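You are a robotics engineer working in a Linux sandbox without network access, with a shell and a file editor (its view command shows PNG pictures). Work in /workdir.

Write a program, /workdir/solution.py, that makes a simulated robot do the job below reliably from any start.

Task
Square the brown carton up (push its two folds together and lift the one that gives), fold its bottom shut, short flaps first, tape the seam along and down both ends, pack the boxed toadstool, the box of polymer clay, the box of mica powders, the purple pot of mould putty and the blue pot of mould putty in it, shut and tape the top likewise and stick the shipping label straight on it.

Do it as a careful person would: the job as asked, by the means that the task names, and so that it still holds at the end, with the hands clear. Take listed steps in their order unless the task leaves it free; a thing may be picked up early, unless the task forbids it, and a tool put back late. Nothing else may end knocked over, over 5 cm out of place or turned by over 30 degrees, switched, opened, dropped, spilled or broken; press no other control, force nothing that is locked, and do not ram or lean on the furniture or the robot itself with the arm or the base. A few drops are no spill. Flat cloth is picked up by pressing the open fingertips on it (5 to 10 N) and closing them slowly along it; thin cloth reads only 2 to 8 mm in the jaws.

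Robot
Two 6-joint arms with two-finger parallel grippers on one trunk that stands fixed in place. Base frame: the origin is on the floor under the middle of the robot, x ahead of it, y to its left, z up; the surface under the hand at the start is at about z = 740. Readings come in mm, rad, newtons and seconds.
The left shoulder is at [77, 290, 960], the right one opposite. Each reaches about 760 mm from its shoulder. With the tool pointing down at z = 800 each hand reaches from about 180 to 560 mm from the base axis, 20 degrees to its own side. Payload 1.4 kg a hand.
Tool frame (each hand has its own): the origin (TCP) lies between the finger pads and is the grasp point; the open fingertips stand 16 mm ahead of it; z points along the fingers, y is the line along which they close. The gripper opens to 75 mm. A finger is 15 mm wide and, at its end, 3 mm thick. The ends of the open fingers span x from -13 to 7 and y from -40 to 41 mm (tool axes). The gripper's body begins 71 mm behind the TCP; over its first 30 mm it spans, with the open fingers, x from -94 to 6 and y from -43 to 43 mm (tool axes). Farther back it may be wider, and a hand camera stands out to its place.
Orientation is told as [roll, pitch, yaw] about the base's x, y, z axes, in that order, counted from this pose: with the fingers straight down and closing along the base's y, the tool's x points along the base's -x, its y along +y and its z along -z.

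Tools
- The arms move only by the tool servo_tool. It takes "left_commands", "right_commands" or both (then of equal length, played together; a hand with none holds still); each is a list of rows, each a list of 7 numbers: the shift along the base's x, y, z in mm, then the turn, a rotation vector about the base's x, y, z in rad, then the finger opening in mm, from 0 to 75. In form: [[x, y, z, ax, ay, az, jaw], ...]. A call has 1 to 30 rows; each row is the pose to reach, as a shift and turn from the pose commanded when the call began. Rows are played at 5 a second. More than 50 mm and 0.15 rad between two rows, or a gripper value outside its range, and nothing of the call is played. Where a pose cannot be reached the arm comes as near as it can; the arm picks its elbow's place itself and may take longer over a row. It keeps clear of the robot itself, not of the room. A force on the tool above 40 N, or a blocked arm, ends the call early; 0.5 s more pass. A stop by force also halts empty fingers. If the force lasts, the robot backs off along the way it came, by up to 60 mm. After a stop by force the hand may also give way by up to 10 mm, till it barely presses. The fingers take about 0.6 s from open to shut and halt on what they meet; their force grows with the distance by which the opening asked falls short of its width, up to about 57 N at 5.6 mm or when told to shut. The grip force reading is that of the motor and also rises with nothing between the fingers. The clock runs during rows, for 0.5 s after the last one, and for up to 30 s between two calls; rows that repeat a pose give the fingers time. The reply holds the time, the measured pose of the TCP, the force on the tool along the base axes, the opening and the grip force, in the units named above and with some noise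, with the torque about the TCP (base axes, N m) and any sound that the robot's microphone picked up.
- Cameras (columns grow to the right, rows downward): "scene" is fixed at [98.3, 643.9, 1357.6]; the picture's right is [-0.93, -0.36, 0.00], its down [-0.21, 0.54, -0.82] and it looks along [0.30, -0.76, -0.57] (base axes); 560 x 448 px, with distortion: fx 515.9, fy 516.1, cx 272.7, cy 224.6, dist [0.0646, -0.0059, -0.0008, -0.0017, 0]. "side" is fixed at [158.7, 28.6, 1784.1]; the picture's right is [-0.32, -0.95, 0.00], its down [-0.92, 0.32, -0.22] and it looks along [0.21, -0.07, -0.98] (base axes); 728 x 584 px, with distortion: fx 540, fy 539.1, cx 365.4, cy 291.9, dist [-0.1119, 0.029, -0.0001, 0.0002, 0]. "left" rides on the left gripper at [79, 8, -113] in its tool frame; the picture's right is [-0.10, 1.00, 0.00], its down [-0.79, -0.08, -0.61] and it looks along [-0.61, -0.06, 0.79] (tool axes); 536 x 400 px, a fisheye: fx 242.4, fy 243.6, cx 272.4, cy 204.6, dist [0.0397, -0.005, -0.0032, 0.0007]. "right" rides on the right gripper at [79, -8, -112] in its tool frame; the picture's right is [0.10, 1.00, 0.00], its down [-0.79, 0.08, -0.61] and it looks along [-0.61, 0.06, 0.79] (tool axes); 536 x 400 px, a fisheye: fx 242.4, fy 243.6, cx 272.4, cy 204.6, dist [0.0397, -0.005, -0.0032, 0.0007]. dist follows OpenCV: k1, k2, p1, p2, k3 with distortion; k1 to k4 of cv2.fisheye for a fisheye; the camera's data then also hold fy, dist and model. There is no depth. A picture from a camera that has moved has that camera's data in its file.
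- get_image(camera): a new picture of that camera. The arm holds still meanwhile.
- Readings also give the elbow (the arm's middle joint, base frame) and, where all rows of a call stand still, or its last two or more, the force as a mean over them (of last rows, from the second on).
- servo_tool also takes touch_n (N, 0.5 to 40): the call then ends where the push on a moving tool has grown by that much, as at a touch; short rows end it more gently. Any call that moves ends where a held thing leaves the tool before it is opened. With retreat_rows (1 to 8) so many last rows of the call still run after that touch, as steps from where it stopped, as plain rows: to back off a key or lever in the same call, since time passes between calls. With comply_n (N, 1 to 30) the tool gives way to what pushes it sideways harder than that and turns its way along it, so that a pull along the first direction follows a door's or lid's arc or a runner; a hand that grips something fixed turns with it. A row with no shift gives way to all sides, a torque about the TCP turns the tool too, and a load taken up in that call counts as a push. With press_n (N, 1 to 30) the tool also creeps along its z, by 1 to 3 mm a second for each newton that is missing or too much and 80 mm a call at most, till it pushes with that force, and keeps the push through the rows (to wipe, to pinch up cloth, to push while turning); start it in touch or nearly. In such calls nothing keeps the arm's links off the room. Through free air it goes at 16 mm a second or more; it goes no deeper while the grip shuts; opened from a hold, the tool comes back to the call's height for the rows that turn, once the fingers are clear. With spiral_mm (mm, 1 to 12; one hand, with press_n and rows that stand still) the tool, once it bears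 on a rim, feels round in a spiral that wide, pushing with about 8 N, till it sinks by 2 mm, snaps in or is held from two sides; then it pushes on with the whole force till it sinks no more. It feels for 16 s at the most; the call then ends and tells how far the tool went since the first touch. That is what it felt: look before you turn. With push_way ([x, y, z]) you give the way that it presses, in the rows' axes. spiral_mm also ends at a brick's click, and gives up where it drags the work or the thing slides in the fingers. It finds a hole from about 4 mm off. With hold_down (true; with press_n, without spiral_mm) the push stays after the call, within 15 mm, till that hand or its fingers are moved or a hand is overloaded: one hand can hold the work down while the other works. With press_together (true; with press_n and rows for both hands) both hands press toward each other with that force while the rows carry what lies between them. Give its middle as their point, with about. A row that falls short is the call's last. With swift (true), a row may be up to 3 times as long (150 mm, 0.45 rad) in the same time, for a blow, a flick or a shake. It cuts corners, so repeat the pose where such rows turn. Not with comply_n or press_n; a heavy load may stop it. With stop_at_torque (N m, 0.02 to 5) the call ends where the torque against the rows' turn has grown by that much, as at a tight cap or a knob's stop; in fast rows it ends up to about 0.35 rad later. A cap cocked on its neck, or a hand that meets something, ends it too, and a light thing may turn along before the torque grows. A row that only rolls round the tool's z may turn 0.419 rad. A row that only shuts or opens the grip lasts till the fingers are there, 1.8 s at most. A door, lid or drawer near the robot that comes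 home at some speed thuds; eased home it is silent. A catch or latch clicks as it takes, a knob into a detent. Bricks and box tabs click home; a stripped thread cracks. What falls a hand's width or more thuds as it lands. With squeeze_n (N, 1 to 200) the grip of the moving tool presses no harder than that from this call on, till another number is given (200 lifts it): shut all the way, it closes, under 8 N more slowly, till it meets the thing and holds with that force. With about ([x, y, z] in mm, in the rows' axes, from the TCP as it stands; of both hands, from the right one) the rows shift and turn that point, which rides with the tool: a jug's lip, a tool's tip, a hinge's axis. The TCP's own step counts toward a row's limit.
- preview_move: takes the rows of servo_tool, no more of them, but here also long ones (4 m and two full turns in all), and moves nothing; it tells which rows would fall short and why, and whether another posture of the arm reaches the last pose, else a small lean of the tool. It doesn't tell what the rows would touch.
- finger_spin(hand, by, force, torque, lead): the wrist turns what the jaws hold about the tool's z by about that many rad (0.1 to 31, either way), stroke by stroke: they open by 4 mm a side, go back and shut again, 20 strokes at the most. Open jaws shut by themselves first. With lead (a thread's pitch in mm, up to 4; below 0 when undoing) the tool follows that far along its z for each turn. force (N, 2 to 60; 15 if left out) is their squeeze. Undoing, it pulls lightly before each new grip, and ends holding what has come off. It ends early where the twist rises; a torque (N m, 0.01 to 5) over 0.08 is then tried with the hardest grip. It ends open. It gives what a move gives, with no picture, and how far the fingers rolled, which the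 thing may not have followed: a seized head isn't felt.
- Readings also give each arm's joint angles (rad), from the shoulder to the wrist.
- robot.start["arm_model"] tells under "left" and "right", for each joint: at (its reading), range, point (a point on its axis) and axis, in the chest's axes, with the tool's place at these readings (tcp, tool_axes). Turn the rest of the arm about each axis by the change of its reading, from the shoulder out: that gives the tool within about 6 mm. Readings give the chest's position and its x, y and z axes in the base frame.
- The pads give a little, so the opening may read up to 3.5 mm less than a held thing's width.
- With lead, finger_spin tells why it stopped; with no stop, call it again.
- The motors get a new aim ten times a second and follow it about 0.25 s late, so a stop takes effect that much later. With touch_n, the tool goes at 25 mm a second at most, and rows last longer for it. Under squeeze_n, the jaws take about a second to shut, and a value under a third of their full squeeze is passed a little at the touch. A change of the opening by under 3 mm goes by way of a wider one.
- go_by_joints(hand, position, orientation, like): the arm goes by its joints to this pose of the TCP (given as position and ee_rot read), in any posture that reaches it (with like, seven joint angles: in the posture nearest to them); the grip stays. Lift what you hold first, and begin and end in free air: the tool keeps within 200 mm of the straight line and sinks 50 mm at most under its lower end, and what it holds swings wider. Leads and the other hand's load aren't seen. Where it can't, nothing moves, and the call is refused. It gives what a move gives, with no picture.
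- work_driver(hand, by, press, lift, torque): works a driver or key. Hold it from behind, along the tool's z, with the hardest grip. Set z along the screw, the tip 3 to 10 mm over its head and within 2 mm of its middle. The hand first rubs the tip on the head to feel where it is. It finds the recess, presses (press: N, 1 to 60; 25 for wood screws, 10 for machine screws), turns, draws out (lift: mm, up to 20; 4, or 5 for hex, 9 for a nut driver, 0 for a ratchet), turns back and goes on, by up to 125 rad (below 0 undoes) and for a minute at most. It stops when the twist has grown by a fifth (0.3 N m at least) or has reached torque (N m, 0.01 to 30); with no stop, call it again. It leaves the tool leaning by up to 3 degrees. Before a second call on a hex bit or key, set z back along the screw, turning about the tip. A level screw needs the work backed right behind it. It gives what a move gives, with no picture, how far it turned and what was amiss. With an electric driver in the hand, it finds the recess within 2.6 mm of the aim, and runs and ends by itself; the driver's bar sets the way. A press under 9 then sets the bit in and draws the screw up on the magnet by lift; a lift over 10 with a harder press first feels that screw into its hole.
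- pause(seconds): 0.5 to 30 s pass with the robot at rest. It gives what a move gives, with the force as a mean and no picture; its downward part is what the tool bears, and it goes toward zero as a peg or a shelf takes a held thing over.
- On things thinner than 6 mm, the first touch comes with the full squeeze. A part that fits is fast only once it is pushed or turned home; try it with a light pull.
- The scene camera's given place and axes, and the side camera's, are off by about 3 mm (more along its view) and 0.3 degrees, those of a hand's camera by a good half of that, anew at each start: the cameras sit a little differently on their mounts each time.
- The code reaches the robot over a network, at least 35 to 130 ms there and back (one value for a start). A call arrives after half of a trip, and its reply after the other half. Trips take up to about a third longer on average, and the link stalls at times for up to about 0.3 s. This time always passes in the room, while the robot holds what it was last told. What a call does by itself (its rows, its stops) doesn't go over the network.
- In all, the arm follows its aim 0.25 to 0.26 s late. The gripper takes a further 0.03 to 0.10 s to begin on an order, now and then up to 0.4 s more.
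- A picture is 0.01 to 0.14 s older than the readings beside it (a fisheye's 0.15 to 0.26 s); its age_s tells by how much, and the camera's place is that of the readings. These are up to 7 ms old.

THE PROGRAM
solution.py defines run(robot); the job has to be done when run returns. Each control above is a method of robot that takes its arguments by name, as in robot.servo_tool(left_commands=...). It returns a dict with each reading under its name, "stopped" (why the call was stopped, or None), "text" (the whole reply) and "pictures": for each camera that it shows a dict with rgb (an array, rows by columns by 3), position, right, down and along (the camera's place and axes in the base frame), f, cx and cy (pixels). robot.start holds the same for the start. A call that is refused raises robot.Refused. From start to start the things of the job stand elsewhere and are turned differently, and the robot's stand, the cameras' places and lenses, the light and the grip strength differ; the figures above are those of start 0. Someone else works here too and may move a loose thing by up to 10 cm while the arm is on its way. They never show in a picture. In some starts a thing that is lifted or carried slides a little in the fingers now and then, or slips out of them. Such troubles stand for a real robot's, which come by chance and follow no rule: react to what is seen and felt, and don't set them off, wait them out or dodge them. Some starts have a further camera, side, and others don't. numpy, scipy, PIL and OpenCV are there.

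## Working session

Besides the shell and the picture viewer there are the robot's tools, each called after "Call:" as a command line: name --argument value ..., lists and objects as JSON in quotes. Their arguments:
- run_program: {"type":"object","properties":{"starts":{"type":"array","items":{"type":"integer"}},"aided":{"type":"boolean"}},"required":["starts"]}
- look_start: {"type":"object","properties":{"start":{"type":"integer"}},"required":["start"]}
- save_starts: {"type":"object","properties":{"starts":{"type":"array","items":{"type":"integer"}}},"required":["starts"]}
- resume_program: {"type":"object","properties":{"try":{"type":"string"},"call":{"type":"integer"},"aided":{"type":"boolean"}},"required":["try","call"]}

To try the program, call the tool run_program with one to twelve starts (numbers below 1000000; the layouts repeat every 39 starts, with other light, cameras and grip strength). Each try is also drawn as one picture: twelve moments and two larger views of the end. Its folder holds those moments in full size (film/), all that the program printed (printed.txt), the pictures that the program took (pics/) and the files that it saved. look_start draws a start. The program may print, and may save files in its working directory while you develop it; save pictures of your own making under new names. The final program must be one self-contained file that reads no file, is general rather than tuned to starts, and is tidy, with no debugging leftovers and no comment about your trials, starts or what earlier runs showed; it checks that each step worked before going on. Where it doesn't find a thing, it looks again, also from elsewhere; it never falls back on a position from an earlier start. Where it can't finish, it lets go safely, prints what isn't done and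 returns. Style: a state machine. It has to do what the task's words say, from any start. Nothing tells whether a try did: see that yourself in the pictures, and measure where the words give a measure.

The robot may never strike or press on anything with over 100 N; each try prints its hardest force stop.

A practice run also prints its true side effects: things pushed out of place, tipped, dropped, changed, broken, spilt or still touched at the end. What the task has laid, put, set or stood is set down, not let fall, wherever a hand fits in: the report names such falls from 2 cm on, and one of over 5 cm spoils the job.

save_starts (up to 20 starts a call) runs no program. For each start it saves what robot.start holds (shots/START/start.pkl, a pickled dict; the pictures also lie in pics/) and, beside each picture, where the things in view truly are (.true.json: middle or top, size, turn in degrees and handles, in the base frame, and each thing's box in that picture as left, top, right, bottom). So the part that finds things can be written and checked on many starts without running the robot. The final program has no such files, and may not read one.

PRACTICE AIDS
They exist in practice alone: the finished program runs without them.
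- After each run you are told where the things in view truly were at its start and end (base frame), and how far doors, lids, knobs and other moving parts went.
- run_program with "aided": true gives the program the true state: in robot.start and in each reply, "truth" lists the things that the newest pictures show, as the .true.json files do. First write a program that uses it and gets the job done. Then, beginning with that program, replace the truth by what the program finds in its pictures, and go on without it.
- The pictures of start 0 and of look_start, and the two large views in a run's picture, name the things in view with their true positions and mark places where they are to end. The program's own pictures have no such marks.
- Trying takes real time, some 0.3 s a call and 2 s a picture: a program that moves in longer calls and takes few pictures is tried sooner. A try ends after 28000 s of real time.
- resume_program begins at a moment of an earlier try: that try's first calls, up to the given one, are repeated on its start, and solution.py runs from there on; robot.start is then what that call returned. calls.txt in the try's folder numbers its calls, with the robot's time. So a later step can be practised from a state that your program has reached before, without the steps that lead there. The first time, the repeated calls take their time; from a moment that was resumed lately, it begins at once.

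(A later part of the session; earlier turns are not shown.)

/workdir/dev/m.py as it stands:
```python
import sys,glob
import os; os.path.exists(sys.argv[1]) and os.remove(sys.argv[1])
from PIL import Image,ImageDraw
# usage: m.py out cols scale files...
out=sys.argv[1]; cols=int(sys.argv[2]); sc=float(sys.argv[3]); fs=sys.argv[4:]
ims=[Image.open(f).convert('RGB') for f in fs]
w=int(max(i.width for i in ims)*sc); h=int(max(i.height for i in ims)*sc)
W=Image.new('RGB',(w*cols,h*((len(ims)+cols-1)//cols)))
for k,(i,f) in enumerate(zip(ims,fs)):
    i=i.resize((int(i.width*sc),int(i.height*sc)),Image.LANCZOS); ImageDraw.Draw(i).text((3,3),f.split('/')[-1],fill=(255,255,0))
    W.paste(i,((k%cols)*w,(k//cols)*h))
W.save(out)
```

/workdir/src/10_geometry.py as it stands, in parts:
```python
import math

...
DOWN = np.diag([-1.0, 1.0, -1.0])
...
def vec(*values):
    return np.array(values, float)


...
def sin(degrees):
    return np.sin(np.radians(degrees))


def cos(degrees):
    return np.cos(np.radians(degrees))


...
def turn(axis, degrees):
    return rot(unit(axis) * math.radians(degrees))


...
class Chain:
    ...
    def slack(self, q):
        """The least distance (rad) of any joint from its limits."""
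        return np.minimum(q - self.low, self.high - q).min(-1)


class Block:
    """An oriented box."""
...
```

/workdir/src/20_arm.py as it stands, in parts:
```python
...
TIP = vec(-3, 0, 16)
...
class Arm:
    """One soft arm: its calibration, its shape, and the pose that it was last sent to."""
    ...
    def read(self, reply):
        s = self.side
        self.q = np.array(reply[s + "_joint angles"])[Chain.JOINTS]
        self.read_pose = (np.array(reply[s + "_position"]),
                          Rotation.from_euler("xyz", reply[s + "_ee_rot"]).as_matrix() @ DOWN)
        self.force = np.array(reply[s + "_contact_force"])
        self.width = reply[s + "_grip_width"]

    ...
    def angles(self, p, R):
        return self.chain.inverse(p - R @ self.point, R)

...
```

View /workdir/pics/a.png

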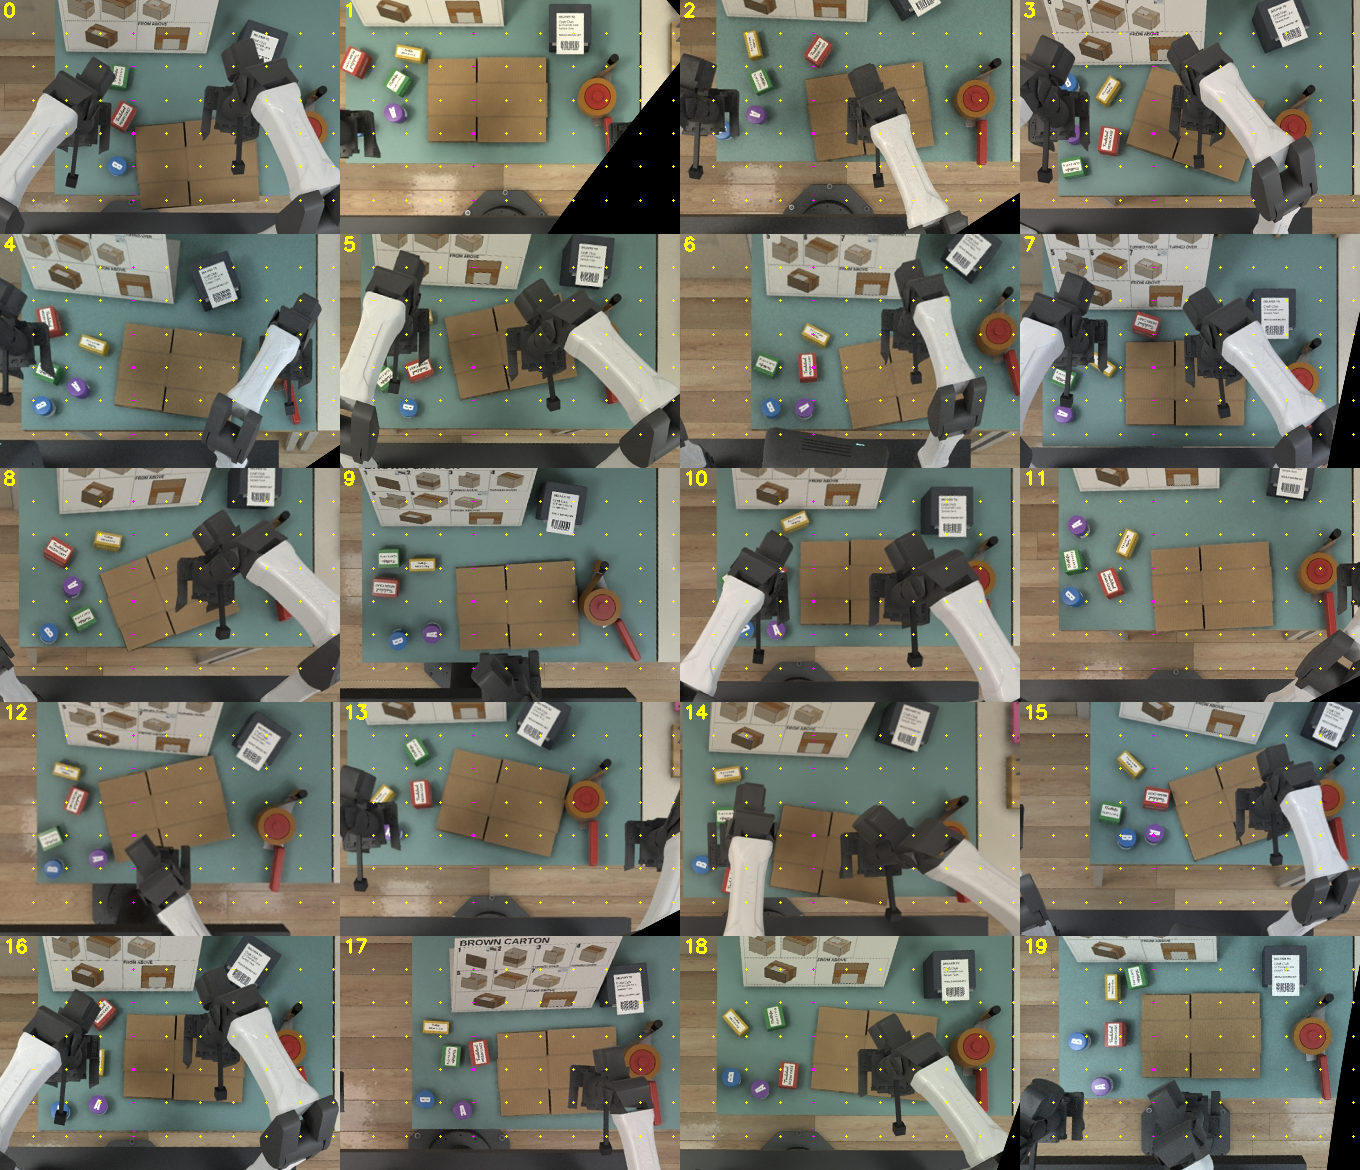

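```bash
cd /workdir && cat > dev/off.py <<'E'
import sys,pickle; sys.path.insert(0,'/workdir')
exec(open('/workdir/src/10_geometry.py').read()); exec(open('/workdir/src/20_arm.py').read())
np.set_printoptions(precision=2,suppress=True,linewidth=220)
ST=pickle.load(open('/workdir/shots/1/start.pkl','rb'))
L,R=Arm(ST,'left'),Arm(ST,'right')
W0=[Block('table',(800,0,640),(1300,2000,200)),Block('bar',(0,0,840),(240,900,120)),Block('post',(0,0,1200),(70,70,700))]
def gun_axes(t,phi):
    c,s=cos(phi),sin(phi); u=-(t*c+Z*s); v=Z*c-t*s
    return np.column_stack([u,v,np.cross(u,v)])
XS=(280,330,380,430,480); YS=(50,0,-50,-100,-150,-200,-250)
def show(f,psis):
    print('      '+' | '.join(('psi %d'%p).ljust(4*len(YS)) for p in psis))
    for x in XS: print(x,' ',' | '.join(''.join(('%4d'%(100*v) if v>-.3 else '   .') for v in [f(vec(x,y,0),vec(cos(p),sin(p),0),vec(sin(p),-cos(p),0)) for y in YS]) for p in psis))
E
cat > dev/b1.py <<'E'
exec(open('/workdir/dev/off.py').read())
print(R.chain.low,R.chain.high)
for gam in (-30,-15,0,20):
  for H in (918,848):
    Rg=turn(Y,gam)@turn(Z,180)@DOWN; R.point=TIP+Rg.T@vec(194,-33,13)
    def f(c,t,n):
        way=[(-120,-45,85),(-120,13,85),(0,13,60),(120,13,38),(120,-45,38)]
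        q=np.array([R.angles(c+s*t+(H+h)*Z,gun_axes(t,p)@Rg) for s,h,p in way]); return R.slack(q).min()
    print('gam',gam,'H',H); show(f,(80,95,110,125,140))
E
python3 dev/b1.py
```

```text
[-2.48 -1.44  0.39 -1.47  0.13 -1.94] [2.92 1.96 2.95 1.47 3.01 1.94]
gam -30 H 918
      psi 80                       | psi 95                       | psi 110                      | psi 125                      | psi 140                     
280      .   .   .   .   .   .   . |    .   .   .   .   .   .   . |    .   .   .   .   .   .   . |    .   .   . -15 -11 -14 -22 |    8  21  19  18  14  -7   .
330      .   .   .   .   .   .   . |    .   .   .   .   .   . -23 |    .   .   .   . -17   2  14 |    .   .  16  19  19  18  18 |   28  27  25  23  21  19  16
380      .   .   .   .   .   .   . |    .   .   .   .   .   .  14 |    .   .   .   .  19  20  21 |    . -27  24  24  24  25  25 |   35  34  34  33  32  30  28
430      .   .   .   .   .   .   . |    .   .   .   .   . -17  21 |    .   .   . -19  24  26  29 |    .   0  31  32  33  35  38 |   43  44  44  45  46  46  28
480      .   .   .   .   .   .   . |    .   .   .   .   . -25  26 |    .   .   . -18  30  33  38 |    .   5  38  41  43  47  52 |   14  34  42  43  37  19 -26
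gam -30 H 848
      psi 80                       | psi 95                       | psi 110                      | psi 125                      | psi 140                     
280      .   .   .   .   .   .   . |    .   .   .   .   .   . -27 |    .   .   .   . -26 -11  -3 |    .   .   3  14  16  12   4 |   22  21  19  18  17  18  -6
330      .   .   .   .   .   .   . |    .   .   .   .   . -22   6 |    .   .   . -17  14  17  17 |    .  11  19  19  19  18  18 |   28  27  25  23  21  19  17
380      .   .   .   .   .   .   . |    .   .   .   .   .  11  18 |    .   .   .  19  19  20  21 |    .  24  24  24  24  25  25 |   35  34  34  33  32  30  23
430      .   .   .   .   .   .   . |    .   .   .   .   .  19  21 |    .   .   .  22  24  26  29 |    .  30  31  32  33  35  38 |   43  44  44  45  46  29  13
480      .   .   .   .   .   .   . |    .   .   .   .   .  23  26 |    .   .   .  28  30  33  38 |    .  37  38  41  43  47  50 |   52  53  55  58  48  29  13
gam -15 H 918
      psi 80                       | psi 95                       | psi 110                      | psi 125                      | psi 140                     
280      .   .   .   .   .   .   . |    .   .   .   .   .  -9   2 |    .   .   4   3   3   3   2 |   14  13  11   9   7   4   2 |   28  25  21  16  11   4 -15
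330      .   .   .   .   .   .   2 |    .   .   .   .   4   5   6 |    . -28  10  10  10  11  11 |   22  22  21  20  18  17  14 |   38  36  34  30  26  19  10
380      .   .   .   .   .   4   7 |    .   .   .   8  10  12  16 |    .  -2  18  19  21  23  25 |   31  31  32  32  32  33  34 |   49  48  47  46  36  23  14
430      .   .   .   .   .  10  14 |    .   .   .  15  18  21  26 |    .  -7  26  29  31  35  40 |   40  41  43  44  47  50  33 |   60  61  62  52  35  20  10
480      .   .   .   .   .   8  21 |    .   .   . -15  26  30  36 |    . -26  35  38  42  47  53 |   49  51  53  57  61  54  38 |   71  73  73  55  37  23  12
gam -15 H 848
      psi 80                       | psi 95                       | psi 110                      | psi 125                      | psi 140                     
280      .   .   .   .   .   . -16 |    .   .   .   .  -7   2   2 |    . -28   4   3   3   3   2 |   14  13  11   9   7   4   2 |   28  25  21  16  11   4   0
330      .   .   .   .   .   2   2 |    .   .   .   3   4   5   6 |    .   9  10  10  10  11  11 |   22  22  21  20  18  17  14 |   38  36  34  30  26  12   5
380      .   .   .   .   .   4   7 |    .   .   .   8  10  12  16 |    .  17  18  19  21  23  25 |   31  31  32  32  32  33  16 |   49  48  47  40  21   3 -10
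430      .   .   .   . -26  10  14 |    .   .   .  15  18  21  26 |    .  24  26  29  31  35  40 |   40  41  43  44  47  36  17 |   60  61  60  39  20   1 -13
480      .   .   .   .   .  16  21 |    .   .   .  22  26  30  36 |    .  32  35  38  42  47  53 |   49  51  53  57  60  42  23 |   71  66  57  42  23   5  -9
gam 0 H 918
      psi 80                       | psi 95                       | psi 110                      | psi 125                      | psi 140                     
280      .   . -12 -11  -8 -14  -3 |    .   0   0   0   1   2   3 |   14  14  13  12  11   9   7 |   30  26  22  21  19  14   3 |   44  37  33  33  19   6  -9
330      .   .  -4  -1   1   4   9 |    .   8   9  11  13  15  18 |   23  24  23  21  21  24  26 |   41  37  32  31  33  23   6 |   56  49  44  30  13   0  -9
380      .   . -23   6  10  14  18 |    .  17  19  21  22  23  27 |   32  33  34  31  32  35  33 |   51  51  47  45  40  22   6 |   56  48  44  28  11  -2 -10
430      .   .   .  15  19  24  26 |    . -23  28  31  33  34  38 |   38  43  45  45  46  46  39 |   61  63  54  47  43  25   9 |   56  48  44  29  12  -1  -9
480      .   .   . -19  27  32  38 |    .   .  36  40  44  49  53 |   17  52  55  59  54  48  44 |   71  65  56  49  44  32  16 |   57  50  44  34  17   3  -5
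gam 0 H 848
      psi 80                       | psi 95                       | psi 110                      | psi 125                      | psi 140                     
280      .   . -12 -11 -25   . -24 |    .  -1 -10 -11 -20 -11 -10 |    8  -2  -9 -11 -11  -8   0 |   13   3  -1  -3   0  -2 -21 |   27  18  12   2  -6 -13 -21
330      .   .  -4  -9 -11 -11 -11 |    .   6  -4  -9 -11 -10  -5 |   18   7   0  -3  -2   1   0 |   27  18  13  11   5  -4 -13 |   32  20   9   0  -9 -17   .
380      .   .   3  -1  -7  -8  -7 |    .  17   6   0  -1   0   5 |   32  21  14  11  11  11   1 |   41  35  27  15   5  -4 -13 |   31  19   8  -1 -10 -19   .
430      .   . -29  10   5   3   5 |    .  22  21  15  13  15  20 |   41  38  32  28  25  14   4 |   45  40  28  17   6  -2 -11 |   31  20   9   0 -10 -18   .
480      .   .   .  22  21  19  21 |    . -26  36  33  31  32  28 |   42  44  42  40  29  18   9 |   51  43  31  20  10   0  -7 |   33  22  11   1  -7 -15 -25
gam 20 H 918
      psi 80                       | psi 95                       | psi 110                      | psi 125                      | psi 140                     
280      .   .   .   .   .   .   . |    .   . -20 -20 -28   .   . |  -14  -9 -16 -19 -25   .   . |   -5   0  -9 -20   .   .   . |   -9 -14 -23   .   .   .   .
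330      .   .   . -23 -22 -19 -21 |    . -23 -11 -17 -18 -19 -26 |  -10  -4  -4  -8 -16   .   . |   -6  -7 -10 -19   .   .   . |   -7 -14 -23   .   .   .   .
380      .   .   . -15 -14 -15 -13 |  -22 -16  -7  -4  -6  -9 -17 |   -7  -6  -5  -7 -13 -24   . |   -3  -7 -11 -18 -28   .   . |   -3  -9 -18 -28   .   .   .
430      .   . -27 -15  -4  -1  -1 |  -13 -11  -8  -5  -5  -8 -14 |   -3  -4  -6  -8 -12 -18 -25 |    1  -2  -7 -13 -20 -28   . |    3  -3 -10 -19   .   .   .
480      .   . -18 -13  -8  -6  -6 |    .  -6  -5  -5  -6  -7 -10 |    3   0  -1  -4  -7 -11 -14 |    8   3   0  -5 -10 -16 -22 |   12   2  -5 -13 -18 -27   .
gam 20 H 848
      psi 80                       | psi 95                       | psi 110                      | psi 125                      | psi 140                     
280      .   .   .   .   .   .   . |    .   .   .   .   .   .   . |    .   .   .   .   .   .   . |    .   .   .   .   .   .   . |    .   .   .   .   .   .   .
330      .   .   .   .   .   .   . |    .   .   .   .   .   .   . |    .   .   .   .   .   .   . |    .   .   .   .   .   .   . |    .   .   .   .   .   .   .
380      .   .   .   .   .   .   . |    .   .   .   .   .   .   . |    .   .   .   .   .   .   . |    .   .   .   .   .   .   . |    .   .   .   .   .   .   .
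430      .   .   .   .   .   .   . |    .   .   .   .   .   .   . |    .   .   .   .   .   .   . |  -28   .   .   .   .   .   . |  -20 -29   .   .   .   .   .
480      .   .   .   .   .   .   . |    .   .   .   .   .   .   . |  -25   .   .   .   .   .   . |  -16 -22 -27   .   .   .   . |  -10 -24   .   .   .   .   .
```

```bash
cd /workdir && for r in 008 009 010 011 012; do echo "== $r"; head -c 900 runs/${r}_start1/printed.txt; ls runs/${r}_start1 | tr '\n' ' ' | head -c 400; echo; done
```

```text
== 008
MISS right [ 404. -409.  883.] 27 [-0.6  0.   2.4  0.2  1.1  2. ]
MISS right [ 408. -409.  880.] 53 [-0.6  0.   2.5  0.2  1.1  2. ]
MISS right [ 412. -408.  877.] 80 [-0.6  0.   2.5  0.1  1.1  2. ]
MISS right [ 416. -408.  874.] 106 [-0.6  0.   2.5  0.   1.2  2. ]
MISS right [ 420. -408.  872.] 132 [-0.5  0.   2.6 -0.   1.2  2. ]
MISS right [ 424. -407.  869.] 157 [-0.5  0.   2.6 -0.1  1.3  2. ]
[{'name': 'red tape gun', 'centre': [469.0, -378.0, 769.0], 'size': [307.0, 125.0, 58.0], 'yaw': 6.0, 'tilt': 0, 'foot_top_z': [740.0, 798.0], 'handles': [[377.0, -405.0, 769.0]]}]
MISS right [ 444. -401.  865.] 167 [-0.4  0.1  2.6 -0.1  1.3  2. ]
MISS right [ 463. -394.  861.] 175 [-0.4  0.1  2.5 -0.1  1.3  2. ]
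MISS right [ 483. -388.  857.] 182 [-0.3  0.2  2.5 -0.1  1.4  2. ]
MISS right [ 502. -381.  853.] 189 [-0.3  0.3  2.4 -0.2  1.4  2. ]
MISS right [ 521. -375.  849.] 195 [-0.3  0.3  2.3 -calls.txt film film.png log.pkl pics printed.txt solution.py 
== 009
21.7
[0.9, -0.4, -5.3] [ -7.6   0.9 -11.9] [-1.8 30.5 10.5 13.7  2.5  4.3]
[0.4, 0.0, -2.4] [-8.5  1.2 -9.8] [-1.8 18.4 18.9  6.2  2.5  4.3]
calls.txt film film.png log.pkl pics printed.txt solution.py 
== 010
regrasp bbf=0 bw=178 fbf=0.1 ftf=-0 lbf=0 ltf=0 lw=2 ([506, 34, 742], -90.0, 0) l d[-20.2   6.3  -0.6] F[-5.  3. 15.] w0 r d[-0.4 -0.1 -0.1] F[0. 0. 2.] w70
above bbf=0 bw=178 fbf=0.1 ftf=-0 lbf=0 ltf=0 lw=2 ([507, 33, 742], -90.0, 0) l d[-19.2   6.6  -1. ] F[-4.  2. 15.] w0 r d[-10.8   0.5 -10.9] F[ 0. -1. -0.] w22
down bbf=0 bw=178 fbf=0.1 ftf=0 lbf=0 ltf=0 lw=2 ([507, 33, 742], -91.0, 0) l d[-18.8   6.5  -0.9] F[-5.  3. 16.] w0 r d[-8.7  2.5 -8. ] F[0. 1. 6.] w22
pull bbf=0 bw=178 fbf=0.1 ftf=0 lbf=0 ltf=0 lw=2 ([507, 33, 742], -91.0, 0) l d[-18.9   6.2  -0.8] F[-4.  3. 15.] w0 r d[ -5.6 -11.2  -6.5] F[-3. -4.  3.] w22
pull bbf=0 bw=178 fbf=0.1 ftf=0 lbf=0 ltf=0 lw=2 ([507, 33, 742], -91.0, 0) l d[-18.4   6.   -0.6] F[-4.  2. 15.] w0 r d[ -3.1 -12.1  -6. ] F[-2. -3.  3.] w22
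lift bbf=0 bw=178 fbf=0.1 ftf=0 lbf=0 ltf=0 lw=2 ([507, 32, 742], -91.0, 0) l d[-18.4   6.   -0.6] F[-4.  3. 15calls.txt film film.png pics printed.txt s00_regrasp_right.png s00_regrasp_side.png s01_above_left.png s01_above_right.png s01_above_side.png s02_down_right.png s02_down_side.png s03_pull_right.png s03_pull_side.png s04_pull_right.png s04_pull_side.png s05_lift_right.png s05_lift_side.png s06_down_right.png s06_down_side.png s07_tilt100_right.png s07_tilt100_side.png s08_tilt120_right.png s08_tilt
== 011
CK above 13
above bbf=0 bw=178 fbf=0 ftf=0 lbf=0 ltf=0 lw=2 ([505, 35, 742], -90.0, 0) l d[-1.2 -0.6 -0.6] F[0. 0. 1.] w75 r d[-3.4  2.7 -1.3] F[0. 1. 0.] w22
NOTE 39.6 stopped in row 15 (right hand): the arm was blocked; the commanded pose is now the measured one []
down bbf=0 bw=178 fbf=0 ftf=0 lbf=-0 ltf=-0 lw=2 ([505, 35, 745], -90.0, 2) l d[-0.6  0.2  0.2] F[ 0.  1. -0.] w75 r d[0. 0. 0.] F[-1. -0.  2.] w22
pull bbf=0 bw=178 fbf=0 ftf=0 lbf=-0 ltf=-0 lw=2 ([505, 35, 745], -90.0, 2) l d[-0.6  0.2  0.2] F[1. 0. 0.] w75 r d[1.  0.7 3.2] F[-4. -5. -2.] w22
lift bbf=0 bw=178 fbf=0 ftf=0 lbf=-0 ltf=-0 lw=2 ([505, 35, 742], -90.0, 0) l d[-0.6  0.2  0.2] F[-0. -0.  0.] w75 r d[-5.5 -2.8 -5.4] F[-1. -2. -8.] w22
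down bbf=0 bw=178 fbf=0 ftf=0 lbf=-0 ltf=-0 lw=2 ([505, 35, 742], -90.0, 0) l d[2.4 1.8 4.3] F[ 6. -1.  2.] w75 r d[-11.2  -0.1 -10.9] F[-2. -0. 11.] w22
NOTE 61.4 stopped in row 10 calls.txt ck_above.pkl film film.png pics printed.txt s00_above_left.png s00_above_scene.png s01_down_left.png s01_down_scene.png s02_pull_left.png s02_pull_scene.png s03_lift_left.png s03_lift_scene.png s04_down_scene.png s05_pull_scene.png s06_lift_scene.png solution.py 
== 012
down bbf=0 bw=178 fbf=0 ftf=0 lbf=0 ltf=0 lw=2 ([505, 35, 742], -90.0, 0) l d[-1.5  0.6 -2. ] F[-4. -1. -1.] w75 r d[-6.4 -0.1 -5.4] F[-0.  0.  6.] w22
{'name': 'red tape gun', 'centre': [499.0, -22.0, 912.0], 'size': [307.0, 125.0, 58.0], 'yaw': -58.0, 'tilt': 91, 'foot_top_z': [748.0, 1077.0], 'handles': [[466.0, 31.0, 984.0]]}
rock bbf=0 bw=178 fbf=0 lbf=0 ltf=0 lw=2 rbf=-0 ([505, 35, 742], -90.0, 0) l d[-1.   0.6 -1.5] F[-4. -1.  0.] w75 r d[-3.4 -1.1 -4.2] F[-2. -1.  7.] w22
{'name': 'red tape gun', 'centre': [479.0, -35.0, 912.0], 'size': [307.0, 125.0, 58.0], 'yaw': -41.0, 'tilt': 101, 'foot_top_z': [746.0, 1078.0], 'handles': [[434.0, 12.0, 981.0]]}
pull bbf=0 bw=178 fbf=0 ftf=0 lbf=0 ltf=0 lw=2 ([505, 35, 742], -90.0, 0) l d[-1.   0.6 -1.5] F[-4. -1. -0.] w75 r d[ -1.9 -14.3  -5. ] F[-1. -5.  3.] w22
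lift bbf=0 bw=178 fbf=0 ftf=0 lbf=0 ltf=0 lw=2 ([505, 35, 742], -90.0, 0) l d[-calls.txt film film.png pics printed.txt s00_down_left.png s00_down_scene.png s01_rock_left.png s01_rock_scene.png s02_pull_left.png s02_pull_scene.png s03_lift_left.png s03_lift_scene.png s04_down_scene.png s05_rock_scene.png s06_pull_scene.png s07_lift_scene.png solution.py 
```

```bash
cd /workdir && grep -l "^push" runs/*/printed.txt; r=$(grep -l "^a95" runs/*/printed.txt | tail -1); cut -c1-200 $r; d=$(dirname $r); ls $d; python3 dev/m.py pics/a.png 3 0.8 $(ls $d/s0[0-5]*.png)
```

```text
runs/004_start1/printed.txt
runs/005_start1/printed.txt
runs/006_start1/printed.txt
runs/007_start1/printed.txt
runs/013_start1/printed.txt
runs/014_start1/printed.txt
runs/022_start1/printed.txt
runs/023_start1/printed.txt
runs/024_start1/printed.txt
push15 bbf=0 bw=165.6 fbf=0 lbf=0 ltf=0 lw=14.4 rbf=-0 rtf=-0 ([505, 45, 742], -90.0, 0) l d[-4.3  2.6 -2. ] F[-2. 14.  7.] w0 r d[ 0.8 10.5  4.3] F[  6. -15.  -1.] w9
a95 bbf=0 bw=84.3 fbf=0.1 lbf=0 ltf=0.1 lw=95.7 rbf=-0 rtf=-0 ([505, 43, 743], -90.0, 1) l d[-3.   4.9 -1.8] F[-1.  4.  7.] w0 r d[3.2 2.3 2.8] F[ 3. -2.  2.] w10
CK a95 10
left off bbf=0 btf=0 bw=84.7 fbf=0.1 lbf=0 lw=95.3 rbf=-0 rtf=-0 ([504, 42, 742], -89.0, 0) l d[-0.7 -1.3 -2. ] F[ 6.  1. -1.] w0 r d[2.9 1.1 1.5] F[ 6. -0.  7.] w10
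a115 bbf=0 btf=0 bw=65.7 fbf=0.1 lbf=0 lw=114.3 rbf=-0 rtf=-0 rw=114.3  l d[-0.7 -0.5 -2.1] F[ 5.  1. -0.] w0 r d[ 0.1 -0.5  3.1] F[ 1. -2.  3.] w10
a130 bbf=0 btf=-0 bw=49.6 fbf=0.1 lbf=0 rbf=-0 rtf=-0 rw=130.4 ([504, 42, 742], -89.0, 0) l d[-0.7 -0.5 -2.1] F[ 4. -1. -1.] w0 r d[-0.5  1.   2.3] F[-9. -4.  2.] w10
a145 bbf=0 bw=45 fbf=0.3 ftf=0 lbf=0 rbf=-0 rtf=-0 rw=135 ([505, 50, 742], -90.0, 0) l d[-0.7 -0.5 -2.1] F[ 4. -0. -0.] w0 r d[ 7.2 -6.9 21.8] F[-8. -8.  6.] w10
a160 bbf=0 bw=45 fbf=0.3 ftf=0.1 lbf=0 rbf=-0 rtf=-0 rw=135 ([511, 75, 742], -90.0, 0) l d[-0.7 -0.5 -2.1] F[ 6.  2. -0.] w0 r d[13.8 -0.3 55.1] F[-4. -7. 14.] w10
rel bbf=0 btf=-0.3 bw=94.5 lbf=0 ltf=1.2 lw=85.5 rbf=-0 rtf=-0 ([507, 58, 742], -90.0, 0) l d[-1.2 -0.7 -2.4] F[ 4.  1. -1.] w0 r d[-1.6  0.9 -2.6] F[-15.  -2.  -4.] w10
rel bbf=0 btf=-0.3 bw=94.5 lbf=0 ltf=1.2 lw=85.5 rbf=-0 rtf=-0 ([507, 58, 742], -90.0, 0) l d[-1.2 -0.7 -2.4] F[ 4.  1. -1.] w0 r d[-1.6  0.9 -2.6] F[-15.  -2.  -4.] w10
rel bbf=0 btf=-0.3 bw=94.5 lbf=0 ltf=1.2 lw=85.5 rbf=-0 rtf=-0 ([507, 58, 742], -90.0, 0) l d[-1.2 -0.7 -2.4] F[ 4.  1. -1.] w0 r d[-1.6  0.9 -2.6] F[-15.  -2.  -4.] w10
rel bbf=0 btf=-0.3 bw=94.5 lbf=0 ltf=1.2 lw=85.5 rbf=-0 rtf=-0 ([507, 58, 742], -90.0, 0) l d[-1.2 -0.7 -2.4] F[ 4.  1. -1.] w0 r d[-1.6  0.9 -2.6] F[-15.  -2.  -4.] w10
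calls.txt
ck_a95.pkl
film
film.png
pics
printed.txt
s00_push15_side.png
s01_a95_scene.png
s02_left off_scene.png
s03_a115_scene.png
s04_a130_scene.png
s05_a145_scene.png
s06_a160_scene.png
s07_rel_scene.png
s08_rel_scene.png
s09_rel_scene.png
s10_rel_scene.png
solution.pyTraceback (most recent call last):
  File "/workdir/dev/m.py", line 6, in <module>
    ims=[Image.open(f).convert('RGB') for f in fs]
         ~~~~~~~~~~^^^
    fp = builtins.open(filename, "rb")
FileNotFoundError: [Errno 2] No such file or directory: 'runs/014_start1/s02_left'
```

View /workdir/pics/a.png

```text
The path /workdir/pics/a.png does not exist. Please provide a valid path.
```

```bash
cd /workdir && python3 dev/m.py pics/a.png 3 0.8 runs/014_start1/s0[014]*.png
```

```text
(no output)
```

View /workdir/pics/a.png

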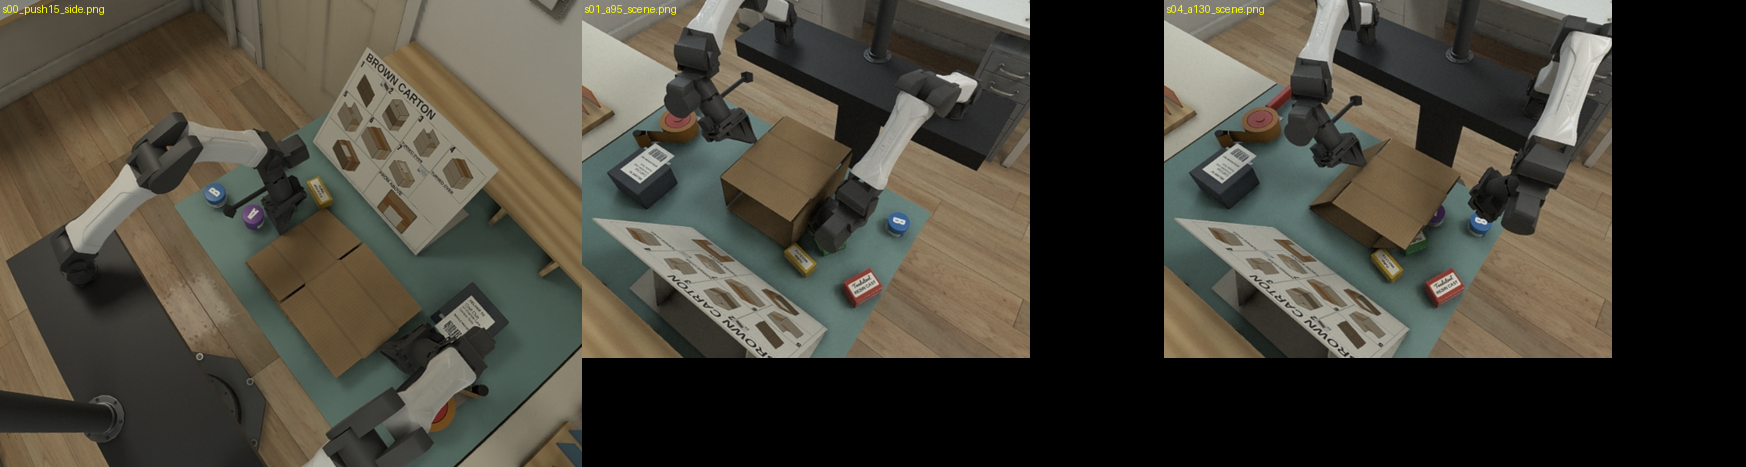

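```bash
cd /workdir && cat > src/30_things.py <<'E'
# ---------------------------------------------------------------- the things of the job

TABLE = 740.0
LEFT, RIGHT, FAR, NEAR = range(4)
LYING, BOTTOM_UP, UPRIGHT = 0, 90, -90


@dataclass
class Carton:
    """The opened carton: its middle, the heading of its length, the angle between its walls, its roll about its
    length, and how far the four flaps at its upper end are folded in."""
    x: float
    y: float
    heading: float
    corner: float = 90.0
    roll: float = LYING
    flaps: tuple = (0.0, 0.0, 0.0, 0.0)
    sealed: bool = False

    @property
    def axes(self):
        """Toward the left end, toward the bottom, and across."""
        return turn(Z, self.heading) @ turn(X, self.roll)

    @property
    def middle(self):
        below = 127 if self.roll > 0 or not self.sealed else 52.5
        return vec(self.x, self.y, TABLE + (75 * sin(self.corner) + 3.5) * cos(self.roll) + below * abs(sin(self.roll)))

    @property
    def across(self):
        """The direction of the short walls."""
        return self.axes @ vec(-cos(self.corner), 0, sin(self.corner)) * (-1 if self.roll < 0 else 1)

    def frame(self):
        """The middle of the upper end, the direction toward the left end, and that toward the far side."""
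        t = self.axes[:, 0]
        return self.middle + 50.5 * Z, t, np.cross(t, Z)

    def side(self, k):
        """A wall's middle, its outward normal and its width."""
        t, bottom, _ = self.axes.T
        offset, along, width = (107 * t, self.across, 154) if k in (LEFT, RIGHT) else (77 * self.across, t, 214)
        offset = offset if k in (LEFT, FAR) else -offset
        out = np.cross(along, bottom)
        return self.middle + offset, out * np.sign(out @ offset), width

    def on_flap(self, k, angle, radius, gap=0.0):
        """A point on the middle line of an upper flap at that angle, and the flap's outward normal."""
        middle, out, _ = self.side(k)
        normal = out * cos(angle) + Z * sin(angle)
        hinge = middle + (47 if k in (LEFT, RIGHT) else 50.5) * Z
        return hinge + radius * (Z * cos(angle) - out * sin(angle)) + gap * normal, normal

    def walls(self):
        bottom = self.axes[:, 1]
        ends = (-50.5 if self.roll == UPRIGHT else -127, 50.5 if self.sealed or self.roll == BOTTOM_UP else 127)
        return [Block("wall", middle + np.mean(ends) * bottom, (4, np.ptp(ends), width),
                      np.column_stack([out, bottom, np.cross(out, bottom)]))
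                for middle, out, width in map(self.side, range(4))]

    def body(self):
        return self.walls() + [Block("core", self.middle, (170, 101, 120), self.axes)]

    def flap(self, k, angle=None):
        middle, normal = self.on_flap(k, self.flaps[k] if angle is None else angle, 38)
        _, out, width = self.side(k)
        along = np.cross(Z, out)
        return Block("flap", middle, (4, width - 6, 76), np.column_stack([normal, along, np.cross(normal, along)]))

    def blocks(self):
        return self.body() + [self.flap(k) for k in range(4) if self.roll != LYING]


@dataclass
class Flat:
    """The carton as it lies flat."""
    x: float
    y: float
    heading: float

    def blocks(self):
        return [Block("flat", (self.x, self.y, TABLE + 6), (362, 253, 12), turn(Z, self.heading))]

    def opened(self, corner):
        """What it becomes when its right fold is raised."""
        shift = 75 - 75 * cos(corner)
        return Carton(self.x + shift * cos(self.heading), self.y + shift * sin(self.heading), self.heading, corner)


@dataclass
class Gun:
    """The tape gun on its side. Its frame has the origin in the roll's middle, x along the handle toward the nose."""
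    x: float
    y: float
    heading: float
    GRIP, ROLLER, WEIGHT = vec(-89, -27, -14), vec(105, -60, -1), vec(-19, -12, 0)
    BALLS = np.array([(105, -60, 0, 27), (65, -40, 0, 27), (0, 0, 0, 58), (-130, -27, 0, 20), (-178, -27, 0, 20)], float)

    @property
    def axes(self):
        return turn(Z, self.heading)

    def at(self, point):
        return vec(self.x, self.y, TABLE + 29) + point @ self.axes.T

    def blocks(self):
        parts = (((-125, -27, -4), (130, 22, 34), 0), ((0, 0, 0), (106, 60, 58), 0), ((0, 0, 0), (106, 60, 58), 60),
                 ((0, 0, 0), (106, 60, 58), 120), ((75, -44, 0), (92, 26, 58), -28))
        return [Block("gun", self.at(vec(*middle)), size, turn(Z, self.heading + a)) for middle, size, a in parts]


@dataclass
class Item:
    """A thing to be packed."""
    name: str
    size: tuple
    x: float = 0.0
    y: float = 0.0
    heading: float = 0.0
    level: float = TABLE

    @property
    def round(self):
        return self.size[0] == self.size[1]

    @property
    def top(self):
        return vec(self.x, self.y, self.level + self.size[2])

    def blocks(self):
        size, turns = (vec(0.95, 0.5, 1) * self.size, (0, 60, 120)) if self.round else (self.size, (0,))
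        return [Block(self.name, self.top - self.size[2] / 2 * Z, size, turn(Z, self.heading + a)) for a in turns]


E
sed -i 's/^import math$/import math\nfrom dataclasses import dataclass, replace/' src/10_geometry.py
cat runs/030_start1/printed.txt | cut -c1-220; python3 dev/m.py pics/a.png 3 0.9 runs/030_start1/s*near_{side,scene,left,right}.png runs/033_start1/s*_c_side.png runs/030_start1/s*top_left.png
```

```text
1.5308948281109787 [ 0.6 -0.6 -0.5] [-0.3  0.4 -0.9]
shut bbf=90 fbf=90 lbf=90 lw=88 rbf=90 ([369, -25, 866], -48.0, 90) l d[3 0 1] F[ 0  0 12] w46 r d[ 2  0 -2] F[6 6 3] w0
CK shut 152
near bbf=90 fbf=90 lbf=90 lw=88 rbf=90 ([369, -25, 866], -47.0, 90) l d[ 3 -1  1] F[-1  0 11] w46 r d[-3  2 -2] F[ 8  2 -1] w22
CK near 170
NOTE 260.4 None ['heard: rip']
wall bbf=90 fbf=90 lbf=90 lw=88 rbf=90 ([361, -18, 872], -47.0, 90) l d[ 5 -5  5] F[0 2 8] w46 r d[-5  7  2] F[ 6 -3 -4] w22
edge bbf=90 fbf=90 lbf=90 lw=88 rbf=90 ([359, -16, 874], -47.0, 89) l d[ 6 -5  5] F[-1  2  9] w46 r d[-14   7  -6] F[ 1 -2 -8] w22
top bbf=90 fbf=90 lbf=90 lw=88 rbf=90 ([346, -9, 875], -51.0, 89) l d[ 7 -5  6] F[0 0 9] w46 r d[  3 -56 -32] F[ 8 -3 -1] w22
CK top 182
```

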